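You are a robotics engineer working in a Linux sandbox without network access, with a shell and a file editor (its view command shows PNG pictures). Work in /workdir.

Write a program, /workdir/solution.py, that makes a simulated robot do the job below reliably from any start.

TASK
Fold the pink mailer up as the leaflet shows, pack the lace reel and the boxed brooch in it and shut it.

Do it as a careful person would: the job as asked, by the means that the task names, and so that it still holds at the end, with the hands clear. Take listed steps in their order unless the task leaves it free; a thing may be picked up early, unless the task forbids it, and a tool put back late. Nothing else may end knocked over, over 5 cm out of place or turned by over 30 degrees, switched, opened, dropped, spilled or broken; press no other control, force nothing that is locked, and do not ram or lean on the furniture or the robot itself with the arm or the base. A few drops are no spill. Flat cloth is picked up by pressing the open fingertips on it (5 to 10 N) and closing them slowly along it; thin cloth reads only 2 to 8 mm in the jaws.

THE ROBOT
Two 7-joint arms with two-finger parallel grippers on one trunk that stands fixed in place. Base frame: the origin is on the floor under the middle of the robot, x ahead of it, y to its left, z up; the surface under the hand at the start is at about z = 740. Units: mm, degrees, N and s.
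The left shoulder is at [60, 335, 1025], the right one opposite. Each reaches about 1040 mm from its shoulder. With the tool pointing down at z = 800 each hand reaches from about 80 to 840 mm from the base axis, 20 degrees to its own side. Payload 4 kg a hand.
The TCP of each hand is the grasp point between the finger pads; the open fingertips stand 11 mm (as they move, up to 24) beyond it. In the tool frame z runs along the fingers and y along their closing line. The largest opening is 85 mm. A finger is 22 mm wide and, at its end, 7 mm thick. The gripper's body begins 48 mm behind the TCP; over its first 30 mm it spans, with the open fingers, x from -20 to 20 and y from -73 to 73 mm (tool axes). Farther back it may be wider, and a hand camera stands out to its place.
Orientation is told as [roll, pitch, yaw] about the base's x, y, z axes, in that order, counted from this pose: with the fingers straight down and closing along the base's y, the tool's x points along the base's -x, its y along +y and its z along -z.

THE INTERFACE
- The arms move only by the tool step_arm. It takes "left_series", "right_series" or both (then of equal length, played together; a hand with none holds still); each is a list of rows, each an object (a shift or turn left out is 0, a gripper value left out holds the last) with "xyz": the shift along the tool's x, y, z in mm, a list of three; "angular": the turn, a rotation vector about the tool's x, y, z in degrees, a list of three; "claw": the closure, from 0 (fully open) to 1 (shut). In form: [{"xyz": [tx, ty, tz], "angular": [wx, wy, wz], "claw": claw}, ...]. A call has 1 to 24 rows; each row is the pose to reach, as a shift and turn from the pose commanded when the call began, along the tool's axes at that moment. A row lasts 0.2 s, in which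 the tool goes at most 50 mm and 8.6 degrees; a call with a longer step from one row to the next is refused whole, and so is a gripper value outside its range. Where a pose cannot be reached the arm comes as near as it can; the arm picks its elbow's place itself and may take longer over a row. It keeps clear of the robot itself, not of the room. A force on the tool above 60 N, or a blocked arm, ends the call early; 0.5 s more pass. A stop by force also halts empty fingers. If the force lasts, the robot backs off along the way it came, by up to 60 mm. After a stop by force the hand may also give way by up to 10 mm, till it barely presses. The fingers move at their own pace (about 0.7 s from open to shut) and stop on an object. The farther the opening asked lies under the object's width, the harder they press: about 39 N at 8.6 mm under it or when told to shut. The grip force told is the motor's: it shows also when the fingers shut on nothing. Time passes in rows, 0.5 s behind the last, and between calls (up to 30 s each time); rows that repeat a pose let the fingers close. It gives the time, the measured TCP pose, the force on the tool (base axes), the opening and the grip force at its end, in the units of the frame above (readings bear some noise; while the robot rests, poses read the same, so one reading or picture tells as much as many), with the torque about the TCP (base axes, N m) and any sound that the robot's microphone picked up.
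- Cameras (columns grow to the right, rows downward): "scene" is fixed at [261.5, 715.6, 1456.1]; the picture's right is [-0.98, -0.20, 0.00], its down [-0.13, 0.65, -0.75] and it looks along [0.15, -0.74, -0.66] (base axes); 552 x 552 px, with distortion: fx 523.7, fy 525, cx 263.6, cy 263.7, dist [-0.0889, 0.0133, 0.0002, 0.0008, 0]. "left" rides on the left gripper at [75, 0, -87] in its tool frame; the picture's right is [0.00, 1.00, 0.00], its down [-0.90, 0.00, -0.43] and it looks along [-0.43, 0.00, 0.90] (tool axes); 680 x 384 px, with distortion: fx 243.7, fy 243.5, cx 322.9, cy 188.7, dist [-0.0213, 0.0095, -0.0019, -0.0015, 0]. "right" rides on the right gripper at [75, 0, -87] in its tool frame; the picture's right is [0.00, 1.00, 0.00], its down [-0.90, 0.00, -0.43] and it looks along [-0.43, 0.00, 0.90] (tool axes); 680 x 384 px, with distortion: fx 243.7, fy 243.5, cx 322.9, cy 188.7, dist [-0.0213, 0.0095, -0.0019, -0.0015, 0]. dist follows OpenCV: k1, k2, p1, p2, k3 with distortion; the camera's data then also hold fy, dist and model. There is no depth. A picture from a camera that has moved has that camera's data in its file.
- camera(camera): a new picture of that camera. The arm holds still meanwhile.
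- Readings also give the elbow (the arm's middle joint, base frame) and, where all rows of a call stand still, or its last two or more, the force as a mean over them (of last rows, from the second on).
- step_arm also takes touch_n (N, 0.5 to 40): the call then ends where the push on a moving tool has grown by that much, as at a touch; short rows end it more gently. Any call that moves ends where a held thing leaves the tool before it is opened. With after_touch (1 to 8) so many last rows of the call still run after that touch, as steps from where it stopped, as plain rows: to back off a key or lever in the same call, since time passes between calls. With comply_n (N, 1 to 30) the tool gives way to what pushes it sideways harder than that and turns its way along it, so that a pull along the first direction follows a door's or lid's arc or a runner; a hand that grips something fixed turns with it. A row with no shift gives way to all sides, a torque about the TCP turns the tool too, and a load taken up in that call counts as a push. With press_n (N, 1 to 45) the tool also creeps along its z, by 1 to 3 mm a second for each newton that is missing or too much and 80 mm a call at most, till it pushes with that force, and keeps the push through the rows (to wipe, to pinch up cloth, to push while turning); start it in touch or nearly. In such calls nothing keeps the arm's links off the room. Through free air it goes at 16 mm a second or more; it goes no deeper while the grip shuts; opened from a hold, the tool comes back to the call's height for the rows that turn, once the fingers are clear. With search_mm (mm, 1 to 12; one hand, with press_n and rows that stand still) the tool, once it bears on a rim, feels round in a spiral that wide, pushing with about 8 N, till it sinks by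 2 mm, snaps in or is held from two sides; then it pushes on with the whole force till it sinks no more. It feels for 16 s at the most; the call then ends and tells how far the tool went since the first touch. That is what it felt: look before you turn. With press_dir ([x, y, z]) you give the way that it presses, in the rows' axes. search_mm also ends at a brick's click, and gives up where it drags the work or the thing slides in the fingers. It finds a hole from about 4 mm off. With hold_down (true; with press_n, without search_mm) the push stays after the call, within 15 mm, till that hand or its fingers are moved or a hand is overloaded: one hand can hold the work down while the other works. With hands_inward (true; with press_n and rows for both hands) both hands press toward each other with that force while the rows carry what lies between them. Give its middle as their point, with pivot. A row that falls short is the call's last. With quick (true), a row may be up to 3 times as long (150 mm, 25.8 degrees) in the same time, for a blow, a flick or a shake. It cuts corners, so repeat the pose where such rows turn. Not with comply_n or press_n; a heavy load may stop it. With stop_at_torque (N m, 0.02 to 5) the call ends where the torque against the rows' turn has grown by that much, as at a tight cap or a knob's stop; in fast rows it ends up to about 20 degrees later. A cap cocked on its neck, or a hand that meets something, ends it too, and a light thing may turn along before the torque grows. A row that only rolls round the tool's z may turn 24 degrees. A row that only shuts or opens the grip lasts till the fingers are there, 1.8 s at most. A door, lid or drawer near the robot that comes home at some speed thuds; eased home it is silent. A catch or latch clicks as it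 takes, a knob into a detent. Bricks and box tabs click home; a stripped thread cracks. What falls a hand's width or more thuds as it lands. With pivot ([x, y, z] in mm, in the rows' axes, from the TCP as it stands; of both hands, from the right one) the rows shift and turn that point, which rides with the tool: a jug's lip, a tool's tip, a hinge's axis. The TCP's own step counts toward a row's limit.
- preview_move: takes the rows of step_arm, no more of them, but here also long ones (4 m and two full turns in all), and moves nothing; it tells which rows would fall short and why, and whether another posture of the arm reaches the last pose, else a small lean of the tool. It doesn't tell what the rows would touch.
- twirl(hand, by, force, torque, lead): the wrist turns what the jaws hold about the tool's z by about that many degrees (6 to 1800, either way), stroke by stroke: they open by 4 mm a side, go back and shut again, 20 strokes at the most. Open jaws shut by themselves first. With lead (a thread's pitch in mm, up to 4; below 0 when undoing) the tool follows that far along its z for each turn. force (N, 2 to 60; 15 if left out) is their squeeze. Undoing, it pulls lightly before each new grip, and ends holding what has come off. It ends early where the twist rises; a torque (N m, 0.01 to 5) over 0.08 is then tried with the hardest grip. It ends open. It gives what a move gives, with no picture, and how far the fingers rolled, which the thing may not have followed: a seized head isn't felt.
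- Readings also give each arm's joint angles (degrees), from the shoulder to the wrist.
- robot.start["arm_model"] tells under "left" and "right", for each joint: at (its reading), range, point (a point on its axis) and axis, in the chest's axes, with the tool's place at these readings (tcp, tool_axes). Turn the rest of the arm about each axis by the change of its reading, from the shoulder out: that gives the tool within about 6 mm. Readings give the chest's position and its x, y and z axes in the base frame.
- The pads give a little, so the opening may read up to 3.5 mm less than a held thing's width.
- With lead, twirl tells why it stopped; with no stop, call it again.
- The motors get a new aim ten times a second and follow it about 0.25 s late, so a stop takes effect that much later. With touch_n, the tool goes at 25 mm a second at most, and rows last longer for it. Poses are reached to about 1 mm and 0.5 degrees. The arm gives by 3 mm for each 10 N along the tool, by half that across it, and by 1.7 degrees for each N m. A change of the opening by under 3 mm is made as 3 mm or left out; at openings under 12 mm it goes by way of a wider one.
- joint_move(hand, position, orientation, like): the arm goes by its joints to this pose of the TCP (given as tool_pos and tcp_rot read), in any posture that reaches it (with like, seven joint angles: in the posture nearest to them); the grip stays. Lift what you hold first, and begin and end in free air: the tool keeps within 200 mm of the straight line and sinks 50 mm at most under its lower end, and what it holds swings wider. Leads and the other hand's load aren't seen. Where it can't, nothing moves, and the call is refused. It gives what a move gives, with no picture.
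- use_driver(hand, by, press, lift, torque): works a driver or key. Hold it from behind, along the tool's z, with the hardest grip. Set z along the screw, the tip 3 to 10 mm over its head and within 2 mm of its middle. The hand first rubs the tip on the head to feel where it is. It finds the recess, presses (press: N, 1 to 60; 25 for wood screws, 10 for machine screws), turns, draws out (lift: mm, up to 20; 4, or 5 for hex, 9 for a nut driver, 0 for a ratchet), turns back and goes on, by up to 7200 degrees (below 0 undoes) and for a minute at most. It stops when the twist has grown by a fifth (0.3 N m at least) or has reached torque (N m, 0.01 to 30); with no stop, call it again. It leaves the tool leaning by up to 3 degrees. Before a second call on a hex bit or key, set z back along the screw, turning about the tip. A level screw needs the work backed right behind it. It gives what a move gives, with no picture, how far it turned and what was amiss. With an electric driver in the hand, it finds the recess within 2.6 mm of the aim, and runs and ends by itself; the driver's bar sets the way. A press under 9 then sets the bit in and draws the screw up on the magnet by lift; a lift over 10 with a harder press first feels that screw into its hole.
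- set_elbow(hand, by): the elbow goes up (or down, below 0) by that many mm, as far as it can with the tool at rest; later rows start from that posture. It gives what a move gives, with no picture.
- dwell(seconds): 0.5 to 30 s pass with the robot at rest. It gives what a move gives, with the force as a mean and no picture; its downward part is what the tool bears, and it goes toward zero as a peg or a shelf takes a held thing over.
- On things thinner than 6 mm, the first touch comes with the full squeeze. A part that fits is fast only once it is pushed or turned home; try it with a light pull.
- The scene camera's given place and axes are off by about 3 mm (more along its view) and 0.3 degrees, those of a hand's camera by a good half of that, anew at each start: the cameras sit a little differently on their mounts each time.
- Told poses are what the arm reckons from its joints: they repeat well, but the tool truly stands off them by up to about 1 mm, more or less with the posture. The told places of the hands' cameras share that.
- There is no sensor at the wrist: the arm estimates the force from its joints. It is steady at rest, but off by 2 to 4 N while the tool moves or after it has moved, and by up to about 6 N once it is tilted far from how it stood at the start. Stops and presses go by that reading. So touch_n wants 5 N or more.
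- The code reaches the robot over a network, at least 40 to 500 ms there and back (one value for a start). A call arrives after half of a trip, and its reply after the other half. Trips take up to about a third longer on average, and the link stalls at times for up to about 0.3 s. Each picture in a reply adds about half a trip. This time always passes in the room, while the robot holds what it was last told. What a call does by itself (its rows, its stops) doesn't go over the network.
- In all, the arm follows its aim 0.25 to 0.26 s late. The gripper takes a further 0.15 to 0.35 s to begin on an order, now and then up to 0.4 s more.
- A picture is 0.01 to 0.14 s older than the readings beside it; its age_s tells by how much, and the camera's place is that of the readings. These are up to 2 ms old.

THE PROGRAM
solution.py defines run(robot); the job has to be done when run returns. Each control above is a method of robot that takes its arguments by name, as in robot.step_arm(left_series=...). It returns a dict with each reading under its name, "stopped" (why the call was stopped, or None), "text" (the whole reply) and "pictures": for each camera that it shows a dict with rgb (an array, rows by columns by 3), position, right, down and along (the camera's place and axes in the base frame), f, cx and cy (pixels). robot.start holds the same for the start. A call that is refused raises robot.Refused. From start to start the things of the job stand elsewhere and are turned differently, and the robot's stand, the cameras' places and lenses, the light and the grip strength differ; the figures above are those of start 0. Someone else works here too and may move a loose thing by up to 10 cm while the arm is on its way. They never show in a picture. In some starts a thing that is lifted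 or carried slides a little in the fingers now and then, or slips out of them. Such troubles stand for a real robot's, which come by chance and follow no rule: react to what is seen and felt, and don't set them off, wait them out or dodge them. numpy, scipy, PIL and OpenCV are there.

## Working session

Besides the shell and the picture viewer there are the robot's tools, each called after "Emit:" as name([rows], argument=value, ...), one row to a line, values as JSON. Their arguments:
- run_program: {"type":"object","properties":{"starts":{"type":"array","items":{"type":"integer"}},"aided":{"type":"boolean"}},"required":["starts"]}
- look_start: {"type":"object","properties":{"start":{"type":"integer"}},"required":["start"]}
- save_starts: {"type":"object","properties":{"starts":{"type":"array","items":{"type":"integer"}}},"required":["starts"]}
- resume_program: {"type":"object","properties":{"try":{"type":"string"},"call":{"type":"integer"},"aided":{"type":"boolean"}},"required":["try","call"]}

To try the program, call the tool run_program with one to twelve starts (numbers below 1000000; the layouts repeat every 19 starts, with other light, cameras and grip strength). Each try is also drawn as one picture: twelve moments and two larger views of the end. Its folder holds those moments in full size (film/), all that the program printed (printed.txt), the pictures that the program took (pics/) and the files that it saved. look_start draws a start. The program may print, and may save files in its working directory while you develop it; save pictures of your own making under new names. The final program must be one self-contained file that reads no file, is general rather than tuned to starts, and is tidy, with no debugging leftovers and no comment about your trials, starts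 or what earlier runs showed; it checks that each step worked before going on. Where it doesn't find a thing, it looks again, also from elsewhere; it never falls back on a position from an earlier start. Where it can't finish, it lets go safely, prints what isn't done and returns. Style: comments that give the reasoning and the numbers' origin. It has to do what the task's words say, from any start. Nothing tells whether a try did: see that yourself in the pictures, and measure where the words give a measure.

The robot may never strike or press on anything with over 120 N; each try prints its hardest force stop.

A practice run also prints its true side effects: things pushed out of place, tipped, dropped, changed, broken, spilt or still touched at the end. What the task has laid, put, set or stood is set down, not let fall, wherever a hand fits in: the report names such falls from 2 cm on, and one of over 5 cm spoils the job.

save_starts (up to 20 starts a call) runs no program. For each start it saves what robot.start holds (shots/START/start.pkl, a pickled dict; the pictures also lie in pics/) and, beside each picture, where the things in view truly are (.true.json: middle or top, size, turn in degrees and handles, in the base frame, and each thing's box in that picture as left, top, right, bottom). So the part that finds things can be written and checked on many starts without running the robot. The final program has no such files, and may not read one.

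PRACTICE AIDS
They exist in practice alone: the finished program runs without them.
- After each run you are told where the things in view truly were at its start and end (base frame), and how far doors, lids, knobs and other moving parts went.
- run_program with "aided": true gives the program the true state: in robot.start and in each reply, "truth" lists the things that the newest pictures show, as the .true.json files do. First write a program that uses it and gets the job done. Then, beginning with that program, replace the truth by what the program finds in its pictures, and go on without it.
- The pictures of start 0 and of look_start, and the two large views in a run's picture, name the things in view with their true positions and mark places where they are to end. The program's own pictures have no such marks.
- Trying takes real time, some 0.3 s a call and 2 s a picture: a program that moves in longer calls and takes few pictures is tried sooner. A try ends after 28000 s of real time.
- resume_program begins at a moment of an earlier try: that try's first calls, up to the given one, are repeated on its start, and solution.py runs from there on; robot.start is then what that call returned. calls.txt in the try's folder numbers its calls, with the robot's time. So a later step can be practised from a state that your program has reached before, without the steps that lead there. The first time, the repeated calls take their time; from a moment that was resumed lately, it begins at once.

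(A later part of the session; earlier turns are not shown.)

```bash
cd /workdir && cat src/p7_run.py && cat src/p4_job.py
```

```text
    # -- Steps that come in pairs -------------------------------------------------------------------

    def pack_reel(self):
        return self.pack('round')

    def pack_brooch(self):
        return self.pack('square')

    def first_ears(self):
        return self.fold_ears(-self.lifter)

    def first_raise(self):
        return self.raise_side(-self.lifter)

    def first_roll(self):
        return self.roll_side(-self.lifter)

    def second_ears(self):
        return self.fold_ears(self.lifter)

    def second_raise(self):
        return self.raise_side(self.lifter)

    def second_roll(self):
        return self.roll_side(self.lifter)

    def first_wing(self):
        return self.fold_wing(self.closer, 140, hold=0)  # far enough for the jaws to go round it

    def second_wing(self):
        return self.fold_wing(-self.closer, 172, hold=1.5)  # to rest a little past square


# (step, tries, what it does). A step tells whether it worked and can be begun again if it didn't.
STEPS = (
    (Job.survey, 1, 'find the blank and the two things'),
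    (Job.place_blank, 1, 'bring the blank to the edge of the table'),
    (Job.crease_back, 3, 'crease the back wall'),
    (Job.fold_front, 3, 'fold the front wall up'),
    (Job.hold_back_wall, 3, 'fold the back wall up'),
    (Job.move_in, 1, 'move the mailer from the edge'),
    (Job.first_ears, 3, 'fold the first ears in'),
    (Job.first_raise, 3, 'raise the first side wall'),
    (Job.first_roll, 4, 'roll the first side wall over'),
    (Job.change_hands, 3, 'change hands'),
    (Job.second_ears, 3, 'fold the other ears in'),
    (Job.second_raise, 3, 'raise the other side wall'),
    (Job.second_roll, 4, 'roll the other side wall over'),
    (Job.let_go_of_box, 1, 'check the box'),
    (Job.pack_reel, 10, 'pack the lace reel'),
    (Job.pack_brooch, 10, 'pack the boxed brooch'),
    (Job.hold_lid, 3, 'take the lid'),
    (Job.first_wing, 3, 'fold the first wing'),
    (Job.hold_wing, 3, 'take the lid by that wing'),
    (Job.second_wing, 3, 'fold the other wing'),
    (Job.tuck_in, 1, 'lead the tuck flap in'),
    (Job.shut_lid, 2, 'shut the lid'),
    (Job.clear_hands, 1, 'clear the hands'),
)


def run(robot):
    job = Job(robot)
    for number, (step, tries, _) in enumerate(STEPS):
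        try:
            if not any(step(job) for _ in range(tries)):
                raise Failed('its check failed')
        except (Failed, robot.Refused) as trouble:
            print('Could not %s: %s.' % (STEPS[number][2], trouble))
            print('Not done: %s.' % '; '.join(what for _, _, what in STEPS[number:]))
            with contextlib.suppress(Failed, robot.Refused):
                job.give_up()
            return
    print('The mailer is folded, packed and shut.')

# -------------------------------------------------------------------------------------------------
# The job
#
# A crease of this card gives at about 0.16 N m. Let go, it keeps 0.52 of the angle that it was bent
# to, or 0.59 if it was held there for a few seconds; friction lets it rest up to 14 degrees lower.
# So flaps that have to stay square by themselves are bent to 160 or 170 degrees. The mailer weighs
# next to nothing: one hand always holds it down while the other folds.
# Places are in the mailer's frame, and come from its pattern and the size of the fingers.
# -------------------------------------------------------------------------------------------------

UP = (0, 0, 1)
# Joint angles for a hand from above and from the side: the elbow is up and a little inward, and the
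# wrist is bent backward. Bent forward, the last joint's stop would force the elbow out to the wall.
POSTURE_ABOVE = (44, 26, 41, 85, 162, -93, 0)
POSTURE_SIDE = (5, 46, 40, 115, 108, -84, -13)
# For a hand close in front of the robot, with the wrist bent forward: that keeps the elbow off the mast.
POSTURE_NEAR = (25, 20, -40, 110, 15, 65, 110)
ROOM = (258, 705)   # wanted range of wrist_room: the elbow's range less a margin
SURVEY = ((400, 200), (520, 330), (340, 300), (560, 150))  # x and y of the posts to search from
PIVOT = 45          # x of the centre of the smallest circle round the blank (radius 235)
OVERHANG_X = 84     # base's middle behind the table's edge: the front wall overhangs by 30 mm
# The robot's plate is level with the table and ends at x = 163. No hand fits between it and an edge
# nearer than NEAREST_EDGE; the blank then stays on the top, with room for a finger before it.
NEAREST_EDGE, FLUSH_X = 215, 142
# Rise, roll and swing of a hand that holds the back wall down: 13 mm clear of the upright base.
BEHIND = (45, 0, 40)
ITEM_NAME = {'round': 'lace reel', 'square': 'boxed brooch'}
# x and |y| at which the things are set down, side by side. The lid's wings hang down beside them at
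# |y| = 60. The jaws round the brooch need room, so they hold it ahead of the reel, at GRIP_X from its
# middle. Being let go from a tilt, both end about 3 mm farther inward.
SLOT = {'round': (20, 29), 'square': (-10, 35)}
GRIP_X = {'round': 0, 'square': -11}
# The open hand's outermost points from the TCP: fingertips, links, camera and the block behind it.
HAND_CORNERS = np.array([(0, y * s, z) for s in HAND for y, z in ((50, 10), (73, -25), (73, -60))]
                        + [(70, 0, -85), (102, 0, -100), (-55, 0, -100)], float)


class Job:
    """The steps. Each returns whether its check shows that it worked."""

    def __init__(self, robot):
        self.arms = Arms(robot)
        self.start_views = [View(picture) for picture in robot.start['pictures'].values()]
        self.frame = None      # the mailer's place
        self.angles = {}       # its creases, as last seen or expected
        self.edge = None       # the table's near edge
        self.overhang = True   # whether there is room for the blank to overhang it
        self.items = {}        # shape -> Frame
        self.lifter = RIGHT    # the hand that lifts the front edge; the other one holds
        self.closer = LEFT     # the hand that swings the lid

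    # -- Postures ---------------------------------------------------------------------------------

    def side_post(self, s):
        """Waypoint from which this hand's camera sees the whole mailer."""
        return self.frame.tip((-10, s * 215, 100), from_side(s, 40, 0, -8))

    def bend_wrist(self, s, posture, axes=DOWN):
        """Take up this posture if the wrist is bent the other way. The hand swings wide and may sink
        by 50 mm, so that is done high above the upright lid; and elsewhere if the robot finds no way."""
        arms, z = self.arms, TABLE_Z + 315
        if arms.joints(s)[5] * posture[5] > 0:
            return
        near = vec(*self.frame.point((0, s * 150, 0))[:2], z) if self.frame else vec(400, arms.pose(s)[0][1], z)
        posts = [near] + [vec(x, s * y, z) for x, y in SURVEY]
        for start, end in zip([near] + posts, posts):
            arms.move({s: [(start, None, None)]})
            arms.take_posture(s, end, axes, posture)
            if arms.joints(s)[5] * posture[5] > 0:
                return
        raise Failed('the %s wrist could not be turned over' % HAND[s])

    def mind_wrist(self, s):
        """An upright hand is nearly in line with its forearm, and may have come out bent forward."""
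        self.bend_wrist(s, POSTURE_SIDE, from_side(s, 60, 45))

    def mind_elbow(self, s):
        """At the side post, take up the posture again if the elbow has wandered off."""
        if np.abs(np.subtract(self.arms.joints(s), POSTURE_SIDE))[[2, 5]].max() > 18:
            self.arms.take_posture(s, *self.side_post(s)[:2], POSTURE_SIDE)

    # -- Looking ----------------------------------------------------------------------------------

    def sight(self, sides, free=None):
        """Update the mailer's place and the free creases from these hands' cameras. One view shows
        about 100 points of its outline. With too few, or few for a mailer that seems to have been
        moved, the hands look again from higher up."""
        arms, guess = self.arms, self.frame
        for look in range(3):
            if look:
                arms.move({s: [(arms.aim[s][0] + vec(0, 0, 50), None, None)] for s in sides})
            seen = Sighting([arms.view(s) for s in sides], guess, self.angles, free)
            if seen.support >= (40 if seen.frame.offset(self.frame)[0] < 15 else 80):
                self.frame, self.angles = seen.frame, seen.angles
                return seen
            guess = seen.frame
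        raise Failed('the mailer is not to be seen')

    def sight_creases(self, s, free):
        """Update only the creases, where the mailer is held and too little of it shows to place it by."""
        self.angles = Sighting([self.arms.view(s)], self.frame, self.angles, free, sway=1.5).angles
        return self.angles

    def look_down(self, x, y, middle=0):
        """Both cameras' views from high up, y to either side of the middle. With the hands pitched
        back, they look almost straight down and see the table's edge too."""
        arms, axes, z = self.arms, ry(18) @ DOWN, TABLE_Z + 290
        for s in HAND:
            self.bend_wrist(s, POSTURE_ABOVE, axes)
        arms.move({s: [(vec(*arms.aim[s][0][:2], z), None, 85), (vec(x, middle + s * y, z), axes, 85)] for s in HAND})
        return [arms.view(s) for s in HAND]

    def survey(self):
        """Find the blank, the table's edge and the two things."""
        views, blank = list(self.start_views), None
        for x, y in SURVEY:
            above = self.look_down(x, y)
            views += above
            blank = find_blank(above) or find_blank(views)
            self.edge = find_table_edge(above) if self.edge is None else self.edge
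            self.items = {**self.items, **find_items(above)}
            if len(self.items) < 2:
                self.items = {**find_items(self.start_views), **self.items}
            if blank and self.edge is not None and len(self.items) == 2:
                self.frame = Sighting(above, blank, {}).frame
                return True
        raise Failed('the blank, the table edge, the reel or the brooch was not found')

    # -- Bringing the blank to the table's edge ---------------------------------------------------

    @staticmethod
    def corner(frame, sx, sy, clearance, z):
        """Waypoint with the upright fingertips in the notch between an ear and a side wall."""
        axes = frame.axes.T @ DOWN
        half = (TIP_CORNERS[::2] @ axes.T).max(0)
        return frame.tip((sx * (53 + half[0] + clearance), sy * (128 + half[1] + clearance), z), axes)

    def plan_stroke(self, goal):
        """(corners by side, frames to pass) of the stroke that turns the blank nearest to the goal.

        Two fingers in opposite notches cage the blank. It is first slid to where it can turn
        clear of the things and with both fingers over the table, and then turned."""
        yaw = wrap(self.frame.yaw - goal.yaw)
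        # The blank's circle and half a thing's diagonal make 275 mm.
        x = np.polyval(self.edge, goal.y) + 160
        places = [place for place in (Frame(x, goal.y + y, goal.yaw) for y in (0, 35, -35))
                  if place.y == goal.y or all(place.offset(item)[0] > 275 for item in self.items.values())]

        def between(a, b):
            count = int(max(a.offset(b)[0] / 22, a.offset(b)[1] / 6)) + 1
            return [Frame(a.x + f * (b.x - a.x), a.y + f * (b.y - a.y), a.yaw + f * wrap(b.yaw - a.yaw))
                    .shifted(-PIVOT, 0) for f in np.arange(1, count + 1) / count]

        def possible(corners, frames):
            for frame in frames:
                at = {s: self.corner(frame, *corners[s], 1.5, 0) for s in HAND}
                if at[LEFT][0][1] - at[RIGHT][0][1] < 70 or not all(  # the arms must not cross
                        ROOM[0] < wrist_room(s, at[s]) < ROOM[1]
                        and at[s][0][0] > np.polyval(self.edge, at[s][0][1]) + 8 for s in HAND):
                    return False
            return True

        start = self.frame.shifted(PIVOT, 0)
        for left in np.linspace(0, yaw, int(abs(yaw) / 3) + 2)[:-1]:
            for place in places:
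                via = place.shifted(0, 0, yaw) if abs(yaw) > 12 else start
                end = place.shifted(0, 0, left) if left else goal.shifted(PIVOT, 0)
                frames = between(start, via) + between(via, end)
                for sx, sy in ((-self.lifter, 1), (self.lifter, 1), (1, -1), (-1, -1)):
                    corners = {LEFT: (sx, sy), RIGHT: (-sx, -sy)}
                    if possible(corners, [self.frame] + frames):
                        return corners, frames
        raise Failed('the hands cannot reach round the blank')

    def sight_blank(self):
        """Look at the flat blank with both cameras, and search for it if it has been moved."""
        views = {s: self.arms.view(s) for s in HAND}
        both = list(views.values())
        guesses = [self.frame] + [frame for frame in [find_blank(both)] if frame]
        seen = max((Sighting(both, frame, {}) for frame in guesses), key=lambda seen: seen.support)
        if seen.support < 150:
            self.survey()
        else:
            self.frame = seen.frame
        return views

    def move_apart(self, goals):
        """Both hands to these waypoints, passing each other 220 mm apart: the wrists touch at 125."""
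        def spread(at):
            more = max(220 - (at[LEFT][0][1] - at[RIGHT][0][1]), 0) / 2
            return {s: (at[s][0] + vec(0, s * more, 0), at[s][1], 0) for s in HAND}

        stops = spread(self.arms.aim), spread(goals), goals
        self.arms.move({s: [stop[s] for stop in stops] for s in HAND})

    def place_blank(self):
        """Slide the blank between the two things and square to the table's edge. Where there is room
        its front wall overhangs, since card this thin is hard to get hold of on the bare top."""
        arms = self.arms
        ys = np.arange(-200, 201, 2.0)  # far from both things, but near the robot's middle
        room = np.min([np.abs(ys - item.y) for item in self.items.values()], 0)
        y = ys[np.argmax(np.minimum(room, 320) - 0.2 * np.abs(ys))]
        self.lifter = RIGHT if y > 0 else LEFT  # the far hand, which has room for its wrist
        edge = np.polyval(self.edge, y)
        self.overhang = edge > NEAREST_EDGE
        goal = Frame(edge + (OVERHANG_X if self.overhang else FLUSH_X), y, -np.degrees(np.arctan(self.edge[0])))
        # The blank trails the fingers by about 5 mm.
        for _ in range(8):
            corners, frames = self.plan_stroke(goal.shifted(-3, 0))
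            before = self.frame
            self.move_apart({s: self.corner(before, *corners[s], 9, 110) for s in HAND})
            self.sight_blank()
            if self.frame.offset(before)[0] > 15 or self.frame.offset(before)[1] > 6:
                continue
            corners, frames = self.plan_stroke(goal.shifted(-3, 0))
            stops = [(self.frame, 9, 60), (self.frame, 9, 8), (self.frame, 9, -0.5), (self.frame, 5, -0.5),
                     (self.frame, 1.5, -0.5), *[(frame, 1.5, -0.5) for frame in frames],
                     (frames[-1], 1.5, -0.5), (frames[-1], 9, 0), (frames[-1], 9, 30), (frames[-1], 9, 120)]
            arms.move({s: [self.corner(f, *corners[s], clearance, z) for f, clearance, z in stops] for s in HAND})
            self.frame = frames[-1]
            views = self.sight_blank()
            x, y, _ = goal.local(self.frame.origin)
            if abs(x) < 8 and abs(y) < 15 and self.frame.offset(goal)[1] < 5:
                return self.calibrate_cameras(views)
        raise Failed('the blank could not be brought to the table edge')

    def calibrate_cameras(self, views):
        """The folds need the mailer's place to about 1.5 mm; a camera's mount alone is off by more."""
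        arms = self.arms
        arms.move({s: [self.frame.tip((20, s * 170, 130), from_side(s, 50))] for s in HAND})
        mounts, frame, support = calibrate({s: [views[s], arms.view(s)] for s in HAND}, self.frame)
        if support < 400:
            raise Failed('the blank is not seen well enough')
        arms.mounts, self.frame = mounts, frame
        return True
```

```bash
cd /workdir && cat src/p5_fold.py
```

```text
    # -- The back wall and the front wall ---------------------------------------------------------

    def lifting(self, x, z, lean):
        """Waypoint of the lifter's shut fingers, with the tips' edge that faces the card at x, z.
        They lean back, so that the card's edge rests on them, and stay clear of its thumb notch."""
        return self.frame.tip((x, self.lifter * 26, z), ry(-lean) @ DOWN, at=(-11, 0, TIP))

    def holding(self, x, y, z, slant=(52, 90, 8)):
        """Waypoint of the other hand's shut fingers, z above the table and y to their own side."""
        s = -self.lifter
        return self.frame.touch((x, s * y, z), UP, from_side(s, *slant))

    def crease_back(self):
        """Hold the back wall down, swing the base up by the overhanging edge, and tip the blank
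        back on its base: the back wall and the lid then stand off the table."""
        arms, lifter, holder = self.arms, self.lifter, -self.lifter
        reach = END_X + 113.5  # from the back crease to the front edge

        def under_edge(angle, lean):  # 20 mm deep, and 3 mm into the card so that it grips
            x = END_X - reach * cos(angle) + 20 * sin(lean) / cos(lean) + 3
            return self.lifting(x, reach * sin(angle) - 20, lean)

        def on_face(angle, lean):
            return self.lifting(END_X - 146 * cos(angle) - CARD / 2 * sin(angle), 146 * sin(angle), lean)

        def on_top(angle, radius=140):
            place = (END_X + 4 - radius * cos(angle), lifter * 26, radius * sin(angle) + 4)
            return self.frame.tip(place, DOWN, at=(11, 0, TIP))

        self.bend_wrist(lifter, POSTURE_NEAR)
        if not self.overhang:
            return self.crease_on_table()
        arms.move({holder: [self.holding(92, y, z, BEHIND) for y, z in ((60, 60), (10, 25), (10, 5))],
                   lifter: [self.lifting(x, z, 12) for x, z in ((-128, 50), (-122, 25), (-119, -20))]})
        arms.press(holder, 20)
        arms.move({lifter: [under_edge(*stop) for stop in ((0, 12), (4, 12), (10, 12), (20, 14), (32, 18))]}, mm=25)
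        arms.move({lifter: [under_edge(45, 22), *(on_face(angle, 24) for angle in (60, 75, 88, 96, 96, 96, 96)),
                            on_face(80, 20), on_face(62, 16), on_face(45, 12), self.lifting(-75, 165, 0)]})
        arms.move({holder: [self.holding(92, 40, 35, BEHIND), self.holding(60, 150, 130)],
                   lifter: [self.lifting(-75, 165, 0), on_top(70, 165)]})
        arms.move({lifter: [*(on_top(angle) for angle in (56, 42, 28, 14, 3)), self.lifting(-60, 130, 0)]})
        self.angles['back'] = 40
        return self.sight(HAND, {'back': 10, 'lid': 5, 'front': 5}).angles['back'] > 22

    def crease_on_table(self):
        """The same with no overhang. One open pad pushes on the front edge with about 9 N and lifts it
        by friction. It may slip, but each lift leaves the edge a little higher, until the pad goes
        under it. The jaws then pinch the front wall and set the base down, which creases that wall too."""
        arms, s, holder = self.arms, self.lifter, -self.lifter
        reach = END_X + 113.5

        def pad(angle, radius, lean, gap=85):
            """The near pad's tip at this angle and radius about the back crease's foot."""
            place = vec(END_X, s * 40, -0.3) + radius * leaning(90 - angle)
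            return self.frame.tip(place, ry(-lean) @ from_side(s, 90), gap, at=(0, s * gap / 2, tip_reach(gap)))

        def on_wall(angle, gap=0, z=30):
            """The jaws round the upright front wall, z above its crease, with the base at this angle."""
            place = vec(END_X, s * 40, z + CARD / 2) + 2 * END_X * leaning(90 - angle)
            return self.frame.tip(place, from_side(s, 90), gap)

        retreat = [self.holding(92, 10, 12, BEHIND), self.holding(92, 40, 35, BEHIND), self.holding(60, 150, 130)]
        arms.move({holder: [self.holding(92, y, z, BEHIND) for y, z in ((60, 60), (10, 25), (10, 5))],
                   s: [pad(angle, radius, 3) for angle, radius in ((28, 200), (12, 180), (3, reach + 9))]})
        arms.press(holder, 30)
        # The lean keeps the far pad off the base; the hand turns with the card, or the edge would roll off.
        for peak, lean, push in ((24, 3, 7), (30, 8, 7.5), (34, 13, 8)):
            arms.move({s: [pad(3, reach + 9, lean), pad(0, reach + 5, lean), pad(0, reach - push, lean)]}, mm=5)
            angles = (2, *range(6, peak, 4), peak, peak, peak)
            arms.move({s: [pad(angle, reach - push, lean - angle) for angle in angles]}, mm=3)
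            arms.move({s: [pad(0.45 * peak, reach - push / 2, lean - 0.45 * peak),
                           pad(0.3 * peak, reach + 9, lean)]}, mm=6)
        arms.move({s: [pad(3, reach + 12, 22), pad(1, reach + 5, 22), pad(1, 153, 22)]}, mm=10)
        stops = ((6, 150, 22), (14, 148, 22), (28, 145, 22), (42, 143, 22, 70), (60, 144, 22, 60),
                 (75, 140, 14, 45), (89, 134, 0, 30))
        arms.move({s: [pad(*stop) for stop in stops] + [on_wall(90)]}, mm=20)
        if not self.pinched(s):
            arms.move({s: [on_wall(90, 85), on_wall(60, 85, 100)], holder: retreat})
            self.sight(HAND, {'back': 10})
            return False
        arms.wait(2)
        arms.move({s: [on_wall(angle) for angle in (75, 60, 48)]}, mm=20)
        arms.move({holder: retreat})
        arms.move({s: [on_wall(angle) for angle in (36, 24, 12, 1)]}, mm=20)
        arms.move({s: [on_wall(0, 60)] * 3 + [on_wall(0, 60, 100), self.lifting(-60, 130, 0)]})
        self.frame = self.frame.shifted(20, 0)  # the wall springs back against the near pad
        self.angles.update({'back': 40, 'front': 44})
        return self.sight(HAND, {'back': 10, 'lid': 5, 'front': 10}).angles['back'] > 22

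    def fold_front(self):
        """Hold the base down and bend the front wall far over. Its ears land on the side walls and
        are bent outward, which takes about 17 N. It has to end between 85 and 91 degrees, or the
        inner side walls catch on its ears or on itself: 3 s at the peak leave it near 89."""
        arms, lifter, holder = self.arms, self.lifter, -self.lifter

        def under_edge(angle):
            return self.lifting(-END_X - 62 * cos(angle) + 9, 62 * sin(angle) - 20, 12)

        def on_face(angle, rise=80, radius=52, deeper=0):
            place = vec(-END_X - radius * cos(angle), lifter * 26, CARD / 2 + radius * sin(angle) - deeper)
            axes = ry(-8) @ from_side(lifter, rise, 90)
            return self.frame.touch(place, (-sin(angle), 0, -cos(angle)), axes, CARD / 2)

        self.bend_wrist(lifter, POSTURE_NEAR)
        first = 0 if self.overhang else 26
        arms.move({holder: [self.holding(24, y, z) for y, z in ((60, 60), (15, 25), (15, 5))],
                   lifter: [self.lifting(x, z, 12) for x, z in ((-120, 80), (-122, 20), (-119, 62 * sin(first) - 20))]})
        arms.press(holder, 30)
        arms.move({lifter: [under_edge(angle) for angle in (0, 0, 8, 16, 26, 38, 50) if angle >= first]}, mm=20)
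        arms.move({lifter: [on_face(65, 90, 44), on_face(80, 88, 48), on_face(100, 85, 50), on_face(120),
                            on_face(140, 78, deeper=2)]}, mm=25)
        arms.move({lifter: [on_face(152, 78, deeper=8), *[on_face(160, 78, deeper=10)] * 15,
                            on_face(150), on_face(135)]}, mm=6)
        arms.move({lifter: [*(on_face(angle) for angle in (110, 90, 70)),
                            self.frame.tip((-85, lifter * 26, 90), from_side(lifter, 80, 90))]})
        self.mind_wrist(lifter)
        arms.move({lifter: [self.frame.tip((-20, lifter * 130, 140), from_side(lifter, 60, 45), 50)]})
        self.angles.update({'front': 92, ('front ear', LEFT): -42, ('front ear', RIGHT): -42})
        return self.sight([lifter], {'front': 15, 'back': 10}).angles['front'] > 70

    def pinched(self, s):
        """Shut the jaws, and tell whether one thickness of card is between them."""
        self.arms.move({s: [(None, None, 0)] * 5})
        return 1.5 < self.arms.gap(s) < 5

    def bear_down(self, s, newtons=20):
        """Press the mailer on the table by a pinched wall. The pads slide from about the grip force
        on, unless a fingertip stands on the base. The push tips the hand up by a degree, which
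        would lift the far side, so the hand dips against that."""
        if self.arms.pose(s)[0][2] > TABLE_Z + 30:
            newtons = min(newtons, 0.65 * self.arms.squeeze(s))
        self.arms.press(s, newtons, turn=rx(s * newtons / 18))

    def hold_back_wall(self):
        """Slide the open jaws over the back wall's flat ear, raise the wall and pinch it. That hand
        then holds the mailer, and keeps the wall square, which the side wall needs to roll over.
        The inner fingertip stands on the base; at this slant the hand's body just clears the side
        flap, and its camera the wing."""
        arms, s, holder = self.arms, self.lifter, -self.lifter

        def astride(angle, x, y, gap, z=32):
            axes = ry(90 - angle) @ from_side(s, 23)
            return self.frame.tip((END_X + x, s * y, z), axes, gap, at=(0, 0, tip_reach(gap)))

        arms.move({s: [self.frame.tip((20, s * 150, 120), from_side(s, 45, 15), 50),
                       self.frame.tip((76, s * 170, 90), from_side(s, 30, -18), 50), astride(70, 28, 150, 50)],
                   holder: [self.holding(20, 18, 14), self.holding(-24, 30, 12), self.holding(-24, 30, 4)]})
        arms.press(holder, 20)
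        arms.move({s: [astride(70, 28, 90, 50)]})
        arms.move({s: [astride(74, 5, 88, 50), astride(80, -12, 76, 50), astride(90, -21, 66, 50)]}, mm=15)
        arms.move({s: [astride(90, -14, 66, 34, 24), astride(90, -6, 66, 18, 17), astride(90, 0, 66, 0, 13)]})
        if not self.pinched(s):
            arms.grip(s, 50)
            arms.move({s: [astride(90, 0, 150, 50)]})
            self.sight([s], {'back': 10})
            return False
        arms.move({holder: [self.holding(-22, 60, 60),
                            self.frame.tip((20, holder * 150, 130), from_side(holder, 45, 45, 8))]})
        self.angles['back'] = 90
        return True

    def move_in(self):
        """Drag the mailer from the edge to where both wrists have room to come from the sides."""
        arms, s, old = self.arms, self.lifter, self.frame
        self.frame = Frame(max(np.polyval(self.edge, old.y) + 120, 430), old.y, 0)
        position, axes = arms.pose(s)
        end = self.frame.point(old.local(position)), self.frame.axes @ old.axes.T @ axes
        arms.move({s: [(position + vec(0, 0, 1.5), axes, 0), (end[0] + vec(0, 0, 1.5), end[1], 0), (*end, 0)],
                   -s: [(None, None, 0), self.side_post(-s)]}, mm=30)
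        self.bear_down(s)
        self.sight([-s], {'front': 10, 'lid': 5})
        return 1.5 < arms.gap(s) < 5

    # -- Ears and side walls ----------------------------------------------------------------------

    def swing_flap(self, s, end, crease_y, z, axes, peak, start_x=84, longer=0, hold=0):
        """Carry a flap of the wall at this end (+1 back, -1 front) round its upright crease with the
        shut fingers, and go out the same way: farther out, its tip would catch on the pads.
        A crease yields to 5 N, so more than that at the peak tells that the fingers got stuck."""
        arms = self.arms

        def at(x, y, higher=0):
            return self.frame.tip((end * x, s * y, z + higher), axes)

        def behind(angle):
            radius = longer + np.interp(angle, (10, 85, 110, 165), (35, 30, 39, 39))
            place = (end * (END_X + 1 - radius * sin(angle)), s * (crease_y + radius * cos(angle)), z)
            return self.frame.touch(place, (end * cos(angle), s * sin(angle), 0), axes, CARD / 2)

        angles = [angle for angle in (10, 35, 60, 85, 110, 130, 150) if angle < peak] + [peak]
        arms.move({s: [at(start_x, 150, 11), at(start_x - 2, 112), *map(behind, angles)]}, mm=30)
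        free = arms.load(s) < 14
        if hold:
            arms.wait(hold)
        arms.move({s: [*map(behind, angles[:3:-1] + [100]), at(21, crease_y + 26), at(21, 145, 8)]}, mm=30)
        return free

    def poking(self, s, x):
        """Waypoints that push the ear at x in to 100 degrees. It then rests at the top of its
        friction's range; under 75 degrees its foot would stand on the side wall and lock it."""
        return [self.frame.tip((x, s * y, z), from_side(s, 28)) for y, z in ((135, 22), (100, 17), (81, 17), (135, 22))]

    def fold_ears(self, s):
        """The ears are pushed at their feet: higher up, the push would tip their wall."""
        arms = self.arms
        self.mind_elbow(s)
        for name, end, swing, start_x in (('back ear', 1, -16, 84), ('front ear', -1, 10, 112)):
            if self.angles.get((name, s), 0) < 60:
                free = self.swing_flap(s, end, EAR_Y, 16.5, from_side(s, 28, 0, swing), 165, start_x, hold=0.5)
                self.angles[name, s] = 84 if free else 45
                if not free:
                    break
        arms.move({s: [self.side_post(s)]})
        ears = [(name, s) for name in ('back ear', 'front ear')]
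        seen = self.sight([s], {'front': 3, **{ear: 15 for ear in ears if self.angles[ear] > 60}})
        if any(seen.angles[ear] < 60 for ear in ears):
            return False
        # The hand brushes the back ear while it is at the front one, so that is pushed in again. And
        # until the first side wall is up nothing holds the front wall, so that is nudged upright.
        path = [self.frame.tip((20, s * 150, 40), from_side(s, 28)), *self.poking(s, 20)]
        if s != self.lifter:
            nudge = (-84, 130), (-84, 66), (-66, 66), (-60, 66), (-60, 66), (-74, 66), (-74, 150)
            path += [self.frame.tip((x, s * y, 42), from_side(s, 28)) for x, y in nudge]
        arms.move({s: path})
        self.angles['front'] = 90
        return True

    def raise_side(self, s):
        """The holder tips the mailer so that a finger gets under the side flap. The finger raises
        it till the outer wall lies on the ears, and goes on to break the crease at the wall's top."""
        arms, holder = self.arms, -s
        arms.clicks = 0  # the next one is this side's tab

        def at(y, z, rise):
            return self.frame.tip((-22, s * y, z), from_side(s, rise))

        def behind(angle, radius, rise, slope):
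            """At this angle and radius about the foot crease, against card of this slope."""
            place = (-22, s * (SIDE_Y + radius * cos(angle)), CARD / 2 + radius * sin(angle))
            return self.frame.touch(place, (0, s * sin(slope), -cos(slope)), from_side(s, rise), CARD / 2)

        # It tips about its far edge, the other side's wall or flat flap, and so by 50 mm at the near one.
        far, tilt = (SIDE_Y, 10) if self.angles.get(('outer', holder), 0) else (214, 6.7)
        position, axes = arms.pose(holder)
        pivot, turn = self.frame.point((0, holder * far, 0)), self.frame.axes @ rx(s * tilt) @ self.frame.axes.T
        tipped = pivot + turn @ (position + vec(0, 0, 1) - pivot), turn @ axes, 0
        arms.move({s: [at(236, 70, 36), at(228, 26, 33)], holder: [tipped]}, deg=3)
        arms.move({s: [at(194, 12, 33)]})
        arms.move({holder: [(position - vec(0, 0, 1), axes, 0)]}, deg=3)
        self.bear_down(holder)
        arms.move({s: [behind(*stop) for stop in ((25, 101, 30, 40), (40, 99, 28, 60), (55, 97, 30, 80),
                                                  (70, 95, 35, 95), (85, 93, 40, 110), (100, 91, 45, 130),
                                                  (112, 88, 50, 150), (120, 80, 60, 170), (125, 70, 65, 190))]}, mm=20)
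        arms.move({s: [at(55, 85, 60), at(90, 95, 50), at(140, 90, 42), self.side_post(s)]})
        self.angles.update({('outer', s): 47, ('top', s): 45})
        seen = self.sight_creases(s, {('outer', s): 10, ('top', s): 10, ('inner', s): 5})
        if seen['outer', s] < 15:  # an ear that has sprung back locks it
            before_ears = self.frame.tip((0, s * 140, 60), from_side(s, 28))
            arms.move({s: [before_ears, *self.poking(s, 20), *self.poking(s, -20), before_ears, self.side_post(s)]})
        return seen['outer', s] > 25 and seen['top', s] > 20

    def roll_side(self, s):
        """One open finger raises the outer wall again, the other rolls the inner wall over the
        ears; then the jaws shut on the double wall, and a push on its top sends the tab home."""
        arms, upright = self.arms, ry(-15) @ DOWN  # the lean keeps the hand off the lid

        def outer_finger(y, z, rise, gap):
            axes = ry(-15) @ from_side(s, rise, 90)
            return self.frame.tip((-5, s * y, z), axes, gap, at=(0, s * gap / 2, tip_reach(gap)))

        def above(x, y, z, gap=0):
            return self.frame.tip((x, s * y, z), upright, gap)

        arms.move({s: [self.side_post(s)]})
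        self.mind_elbow(s)
        arms.move({s: [outer_finger(205, 50, 38, 50)]})
        raising = (195, 38), (165, 42), (135, 46), (110, 47), (86, 46)
        arms.move({s: [outer_finger(y, z, 38, 50) for y, z in raising]}, mm=30)
        rolling = (44, 60, 50), (38, 75, 45), (32, 90, 40), (27, 90, 34)
        arms.move({s: [outer_finger(85.5, *stop) for stop in rolling]}, mm=20)
        arms.move({s: [outer_finger(85, 25, 90, 22)] * 2 + [above(-5, 80, 23)] * 5}, mm=20)
        rolled = 6 < arms.gap(s) < 13  # outer wall, ear and inner wall
        arms.move({s: [above(-5, 78, 23, 30)] * 3 + [above(-25, 78, 90, 30)]})
        if rolled:
            arms.move({s: [above(-10, 78, 95)] * 2 + [above(0, 78, 72)]})
            arms.press(s, 14, rows=8, hold=False)
            if not arms.clicks:
                arms.press(s, 24, rows=6, hold=False)
            arms.move({s: [above(-10, 76, 100)]})
        self.mind_wrist(s)
        self.angles.update({('outer', s): 90, ('top', s): 90, ('inner', s): 90})
        return rolled and arms.clicks > 0

    def change_hands(self):
        """The free hand pinches the front wall, and the other lets go of the back wall."""
        arms, s = self.arms, -self.lifter

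        def astride(y, z):
            return self.frame.tip((-END_X - 1, s * y, z), from_side(s, 60), 35)

        arms.move({s: [self.frame.tip((-30, s * 75, 125), from_side(s, 70, 45), 35), astride(44, 80), astride(20, 36)]})
        if not self.pinched(s):
            arms.grip(s, 35)
            arms.move({s: [astride(50, 90), self.side_post(s)]})
            self.sight([s], {'front': 10})
            return False
        self.bear_down(s)
        arms.release(-s, 30)
        arms.move({-s: [self.frame.tip((54, -s * 150, 38), from_side(-s, 23), 30), self.side_post(-s)]})
        self.sight([-s], {('front ear', -s): 10})
        return True
```

```bash
cd /workdir && cat src/p1_geom.py && cat dev/x2.py dev/x3.py && cat dev/harness.py
```

```text
"""Folds the pink mailer up, packs the lace reel and the boxed brooch in it and shuts it.

The order is the leaflet's: front and back wall up, ears in, side walls up and rolled over the ears,
wings and tuck flap bent, lid shut. A model of the mailer is fitted to the hand cameras' pictures
for its place and its creases' angles, and all moves are laid out in the mailer's own frame.
"""
import contextlib
import re

import cv2
import numpy as np
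from scipy.spatial.transform import Rotation

# -------------------------------------------------------------------------------------------------
# Geometry. Units are mm, degrees, N and s. A side s is +1 for the left and -1 for the right.
# -------------------------------------------------------------------------------------------------

LEFT, RIGHT = 1, -1
HAND = {LEFT: 'left', RIGHT: 'right'}
TABLE_Z = 740.0
DOWN = np.diag([-1.0, 1.0, -1.0])  # the tool's axes with the fingers straight down
TIP = 24.0                         # the shut fingertips stand this far beyond the TCP
# Corners of the shut fingertips from their middle: 22 x 14 at the end, 22 x 26 from 6 mm back.
TIP_CORNERS = np.array([(i * 11, j * y, z) for i in (1, -1) for j in (1, -1)
                        for y, z in ((7, 0), (13, -6))], float)


def vec(*a):
    return np.array(a, float)


def sin(a):
    return np.sin(np.radians(a))


def cos(a):
    return np.cos(np.radians(a))


def wrap(a, period=360.0):
    return (a + period / 2) % period - period / 2


def rx(a):
    return np.array([[1, 0, 0], [0, cos(a), -sin(a)], [0, sin(a), cos(a)]])


def ry(a):
    return np.array([[cos(a), 0, sin(a)], [0, 1, 0], [-sin(a), 0, cos(a)]])


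def rz(a):
    return np.array([[cos(a), -sin(a), 0], [sin(a), cos(a), 0], [0, 0, 1]])


def leaning(a):
    """The way along a panel that leans this far from upright toward the robot."""
    return vec(-sin(a), 0, cos(a))


def from_side(s, rise, roll=0, swing=0):
    """Tool axes of a hand that comes from its own side and points `rise` below the level.

    With roll 0 the camera is on top and the jaws close along x; with roll 90 the camera is
    toward the robot. A swing above 0 turns the fingers toward the robot.
    """
    axes = rz(swing) @ rx(-rise) @ ry(-roll) @ np.array([[0, 1, 0], [0, 0, 1], [1, 0, 0.0]])
    mirror = np.diag([1.0, -1.0, 1.0])
    return axes if s == RIGHT else mirror @ axes @ mirror


def tip_reach(gap):
    """How far the fingertips stand beyond the TCP: they swing on 57 mm links, from 24 mm when shut
    to 11 when open."""
    return TIP - 30.3 * (0.997 - np.sqrt(1 - ((gap / 2 + 4.5) / 57.15) ** 2))


def wrist_room(s, waypoint):
    """Distance of the wrist's centre (309.5 mm behind the TCP) from the shoulder. The elbow's
    range keeps it between 243 and 735 mm."""
    return np.linalg.norm(waypoint[0] - 309.5 * waypoint[1][:, 2] - vec(60, s * 335, 1025))


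class Frame:
    """A place on the table with a heading. The mailer's has its origin under the middle of the
    base panel and its x toward the lid."""

    def __init__(self, x, y, yaw):
        self.x, self.y, self.yaw = float(x), float(y), float(yaw)
        self.origin, self.axes = vec(x, y, TABLE_Z), rz(yaw)

    def point(self, p):
        return self.origin + np.asarray(p, float) @ self.axes.T

    def local(self, p):
        return (np.asarray(p, float) - self.origin) @ self.axes

    def tip(self, p, axes, gap=0, at=(0, 0, TIP)):
        """Waypoint (TCP, tool axes, opening) that puts the tool's point `at` on this frame's p."""
        axes = self.axes @ axes
        return self.point(p) - axes @ vec(*at), axes, gap

    def touch(self, p, normal, axes, off=0.0):
        """Waypoint with the shut fingertips' middle abreast of p, and their nearest corner `off`
        in front of the plane through p with this normal."""
        normal = vec(*normal)
        return self.tip(vec(*p) + normal * (off + np.max(-(TIP_CORNERS @ axes.T) @ normal)), axes)

    def shifted(self, x, y, yaw=0):
        return Frame(*self.point((x, y, 0))[:2], self.yaw + yaw)

    def offset(self, other):
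        """Distance and difference of heading to another frame."""
        return np.hypot(self.x - other.x, self.y - other.y), abs(wrap(self.yaw - other.yaw))


# -------------------------------------------------------------------------------------------------
# The mailer's pattern, measured on rectified pictures of the flat blank.
# -------------------------------------------------------------------------------------------------

CARD = 2.8        # thickness; the creases lie at half of it
END_X = 51.6      # creases of the front and the back wall
SIDE_Y = 83.2     # creases of the side walls
EAR_Y = 79.8      # creases of the ears
WING_Y = 72.0     # creases of the lid's wings
LID = 99.4        # from the lid's crease to the tuck flap's
HINGE = np.array([52.0, 0, 63.2])  # the lid's crease once the back wall stands


def make_pattern():
    """name -> (parent, point on the crease, crease axis, outline on the flat blank)."""
    def strip(x0, x1, y):
        return [(x0, -y), (x1, -y), (x1, y), (x0, y)]

    ear = [(54.5, EAR_Y), (112, EAR_Y), (111, 103.5), (96.5, 128), (58.5, 128), (54.5, 124)]
    wing = [(116.5, WING_Y), (121, 90), (131, 105), (143, 117), (157, 127), (187, 127), (206, WING_Y)]
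    tuck = [(214.2, 69), (255, 69), (266, 64), (270.4, 53)]
    pattern = {
        'base': (None, None, None, strip(-END_X, END_X, SIDE_Y)),
        'front': ('base', (-END_X, 0), (0, 1), strip(-113.5, -END_X, EAR_Y)),
        'back': ('base', (END_X, 0), (0, -1), strip(END_X, 114.8, EAR_Y)),
        'lid': ('back', (114.8, 0), (0, -1), strip(114.8, 214.2, WING_Y)),
        'tuck': ('lid', (214.2, 0), (0, -1), tuck + [(x, -y) for x, y in tuck[::-1]]),
    }
    for s in HAND:
        for name, parent, crease, outline in (
                ('back ear', 'back', EAR_Y, ear),
                ('front ear', 'front', EAR_Y, [(-x, y) for x, y in ear]),
                ('wing', 'lid', WING_Y, wing),
                ('outer', 'base', SIDE_Y, [(-53, SIDE_Y), (53, SIDE_Y), (53, 146.3), (-53, 146.3)]),
                ('top', ('outer', s), 146.3, [(-49, 146.3), (49, 146.3), (49, 153), (-49, 153)]),
                ('inner', ('top', s), 153, [(-48.5, 153), (48.5, 153), (46, 214.5), (-46, 214.5)])):
            pattern[name, s] = (parent, (0, s * crease), (s, 0), [(x, s * y) for x, y in outline])
    return pattern


PATTERN = make_pattern()


def fold(angles):
    """name -> (rotation, shift) from the flat blank to the mailer's frame at these crease angles."""
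    placed = {'base': (np.eye(3), vec(0, 0, CARD / 2))}
    for name, (parent, point, axis, _) in PATTERN.items():
        if parent is not None:
            turn, shift = placed[parent]
            angle = angles.get(name, 0.0)
            bend, point = rx(axis[0] * angle) @ ry(axis[1] * angle), vec(*point, 0)
            placed[name] = (turn @ bend, shift + turn @ (point - bend @ point))
    return placed


def along_outline(outline, step):
    """Points round a polygon, about `step` apart, corners included."""
    corners = np.array(outline, float)
    return np.vstack([np.linspace(a, b, int(np.linalg.norm(b - a) / step) + 1, endpoint=False)
                      for a, b in zip(corners, np.roll(corners, -1, 0))])


# The rims of both faces of each panel, which is all that a silhouette can be made of.
RIMS = [(name, np.c_[points, np.full(len(points), z)])
        for name, points in ((n, along_outline(p[3], 4.0)) for n, p in PATTERN.items())
        for z in (CARD / 2, -CARD / 2)]


def rim_points(frame, angles):
    """RIMS in the base frame, for a mailer at this place with these crease angles."""
    placed = fold(angles)
    return frame.point(np.vstack([p @ placed[n][0].T + placed[n][1] for n, p in RIMS]))

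_restore = restore
def restore(job, d):
    _restore(job, d)
    for s in HAND: job.arms.settle(s)
_mv = Arms.play
def play(self, rows, **o):
    st = [f.name for f in traceback.extract_stack()]
    if not ('swing_flap' in st and len(rows[list(rows)[0]]) > 9 and getattr(self, 'fine', 0)): return _mv(self, rows, **o)
    self.fine = 0
    n = max(map(len, rows.values()))
    for i in range(0, n, 1): _mv(self, {s: r[i:i + 1] for s, r in rows.items()}, **o)
    return True
_bc = Job.break_crease
def break_crease(self, s):
    _bc(self, s)
    p, R = self.arms.aim[s]
    self.arms.move({s: [self.frame.tip((-10, s * 200, 150), from_side(s, 30, 0, -8))]})
    keep = dict(self.angles)
    for prior in (70, 96):
        self.angles = {**keep, ('wing', s): prior}; self.sight_creases(s, {('wing', s): 15})
    self.angles = keep
    self.arms.move({s: [(p, R, None)]})
Job.break_crease = break_crease

# ======================= development harness (not part of the final program) =======================
import pickle, sys, traceback, time as _time, base64
np.set_printoptions(suppress=True, precision=1, linewidth=250)
_LOG = open('log.txt', 'w')
def log(*a): print(*a, file=_LOG, flush=True)
TRUTH, RECORD, JOINTS = {}, [], []
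SHORT = {'front':'fw','back':'bw','lid':'l','tuck':'tf','back ear':'be','front ear':'fe','wing':'lw','outer':'ow','top':'wt','inner':'iw'}
def short(n): return SHORT[n] if isinstance(n,str) else ('l' if n[1]>0 else 'r')+SHORT[n[0]]
def true_angles(): return {''.join(w[0] for w in n.split()[2:]): t['now'] for n, t in TRUTH.items() if 'now' in t}
def true_pose():
    m = TRUTH.get('pink mailer')
    return None if not m else vec(m['centre'][0], m['centre'][1], wrap(m['yaw'] + 90))
class Spy:
    def __init__(s, robot, n0): s.r, s.start, s.Refused, s.n, s.arms, s.prev, s.where = robot, robot.start, robot.Refused, n0, None, {}, ''; s.see(robot.start)
    def see(s, o):
        for t in o.get('truth') or []: TRUTH[t['name']] = t
    def __getattr__(s, name):
        def call(**kw):
            try: o = getattr(s.r, name)(**kw)
            except s.Refused as e: log('!! REFUSED', name, str(e)[:80], kw.get('hand'), np.round(kw.get('position', 0))); raise
            s.n += 1; s.see(o)
            fr = [f for f in traceback.extract_stack()[:-1] if f.name not in ('move','play','view','<listcomp>','<dictcomp>','sight','wait','grip','press','call','release','pinched','bear_down','sight_creases','tuck_shows')][-1]
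            if name == 'camera':
                RECORD.append((s.n, kw['camera'], {k: dict(v) for k, v in TRUTH.items()})); return o
            JOINTS.append((s.n, name, kw, {k: v for k, v in o.items() if k not in ('pictures', 'truth')}))
            A = true_angles(); ch = ' '.join('%s=%.0f' % (k, v) for k, v in sorted(A.items()) if abs(v - s.prev.get(k, 0)) >= 1.5)
            s.prev.update({k: v for k, v in A.items() if abs(v - s.prev.get(k, 0)) >= 1.5})
            txt = ''
            for h in HAND:
                if HAND[h] + '_series' in kw or name != 'step_arm':
                    e = np.linalg.norm(vec(*o[HAND[h] + '_tool_pos']) - s.arms.aim[h][0])
                    txt += ' %s F%d,%d,%d e%.0f g%.0f' % (HAND[h][0], *np.round(o[HAND[h] + '_force']), e, o[HAND[h] + '_finger_gap'])
                    if 'press_n' in kw: txt += ' z%.1f G%d' % (o[HAND[h] + '_tool_pos'][2] - 740, o[HAND[h] + '_finger_force'])
                    if wrist_room(h, s.arms.aim[h]) < 256: txt += ' NEAR'
                    J, E = np.round(o[HAND[h] + '_joint angles']).astype(int), o[HAND[h] + '_elbow']
                    if abs(E[1]) > 600 or E[2] < 900: txt += ' ELBOW%d,%d' % (E[1], E[2])
                    if (J[5] > 0 and fr.name not in ('crease_back','fold_front','crease_on_table')) or J[5] < -114 or max(abs(J[4]), abs(J[6])) > 172 or name == 'joint_move' and kw['hand'] == HAND[h]: txt += ' J%s' % J
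            txt += ''.join(' TEXT ' + l[:170] for l in o['text'].splitlines() if ':' not in l[:20] and 'joints allow' not in l and 'still pressing' not in l and not o.get('stopped'))
            m = TRUTH.get('pink mailer'); tp = true_pose()
            where = '' if tp is None else '[%d %d %d t%d]' % (*tp, m.get('tilt', 0))
            where, s.where = ('' if where == getattr(s, 'where', '') else where), where
            log('%d t%.0f %s:%d%s' % (s.n, o['time'], fr.name[:12], fr.lineno, txt), where, ch,
                ('HEARD %s' % o['heard']) if o.get('heard') else '', ('STOP %s' % o['stopped'][:80]) if o.get('stopped') else '')
            return o
        return call
def describe(job, seen):
    tp, A = true_pose(), true_angles(); f = seen.frame
    e = vec(f.x, f.y, f.yaw) - (0 if tp is None else tp); e[2] = wrap(e[2])
    log('   sight', e, '+-', vec(*[seen.spread[k] for k in ('x','y','yaw')]), 'n%d' % seen.support,
        ' '.join('%s %.0f(%.0f)' % (short(k), seen.angles[k], A.get(short(k), np.nan)) for k in seen.spread if k not in ('x','y','yaw')))
_sight = Job.sight
def sight(self, *a, **k):
    RECORD.append(('sight', (self.frame.x, self.frame.y, self.frame.yaw), dict(self.angles), a, k, dict(self.arms.mounts)))
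    seen = _sight(self, *a, **k); describe(self, seen); return seen
Job.sight = sight
_sc = Job.sight_creases
def sight_creases(self, s, free):
    r = _sc(self, s, free); A = true_angles()
    log('   creases', ' '.join('%s %.0f(%.0f)' % (short(k), r[k], A.get(short(k), np.nan)) for k in free)); return r
Job.sight_creases = sight_creases
_ts = Job.tuck_shows
def tuck_shows(self, s, lid):
    r = _ts(self, s, lid); log('   tuck_shows', r); return r
Job.tuck_shows = tuck_shows
_fit = fit_item
def fit_item(view, x, y, z, shape, reach=14):
    r = _fit(view, x, y, z, shape, reach)
    if reach > 14: log('   fit', shape, '%.2f' % r[0], vec(r[1].x, r[1].y, r[1].yaw), TRUTH.get(ITEM_NAME[shape], {}).get('centre'))
    return r
def state(job):
    F = lambda f: f and (f.x, f.y, f.yaw)
    d = {k: v for k, v in job.__dict__.items() if k not in ('arms', 'start_views', 'frame', 'items')}
    return dict(d, frame=F(job.frame), items={k: F(v) for k, v in job.items.items()}, aim=dict(job.arms.aim), strained=set(job.arms.strained), mounts=job.arms.mounts, clicks=job.arms.clicks)
def restore(job, d):
    d = dict(d); job.arms.strained = d.pop('strained', set(HAND)); job.arms.aim, job.arms.mounts, job.arms.clicks = d.pop('aim'), d.pop('mounts'), d.pop('clicks')
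    job.frame = Frame(*d.pop('frame')); job.items = {k: Frame(*v) for k, v in d.pop('items').items()}; job.__dict__.update(d)
def run(robot):
    spy = Spy(robot, FIRST_CALL); job = Job(spy); spy.arms = job.arms; STATES = {}
    if STATE: restore(job, pickle.loads(base64.b64decode(STATE)))
    try:
        for name in RUN_STEPS:
            STATES[name] = (spy.n, pickle.dumps(state(job), 2)); pickle.dump(STATES, open('states.pkl', 'wb'))
            for attempt in range(max([n for f, n, _ in STEPS if f.__name__ == name] + [1])):
                if getattr(job, name)(): break
                log('!! %s did not work' % name)
            else: raise Failed(name)
            tp = true_pose(); f = job.frame
            log('== %s done; call %d; frame %s err %s' % (name, spy.n, vec(f.x, f.y, f.yaw), None if tp is None else vec(f.x, f.y, f.yaw) - tp))
            if name.startswith('pack') or name == 'shut_lid':
                for k, n in ITEM_NAME.items():
                    if n in TRUTH and tp is not None: log('   ', n, 'true', Frame(*tp).local(TRUTH[n]['centre']), TRUTH[n].get('yaw'), TRUTH[n].get('tilt'), 'seen', job.frame.local(job.items[k].origin), job.items[k].yaw)
            if name == 'survey': log('   edge', job.edge * (57, 1), {k: vec(v.x, v.y, v.yaw) for k, v in job.items.items()})
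            if name == 'place_blank': log('   mounts', job.arms.mounts, 'lifter', job.lifter)
        STATES['end'] = (spy.n, pickle.dumps(state(job), 2)); pickle.dump(STATES, open('states.pkl', 'wb'))
        log('ALL DONE', ' '.join('%s=%.0f' % kv for kv in sorted(true_angles().items())))
    except Exception:
        log(traceback.format_exc()[-700:]); print('FAILED', sys.exc_info()[1])
    pickle.dump(RECORD, open('record.pkl', 'wb')); pickle.dump(JOINTS, open('joints.pkl', 'wb'))
```

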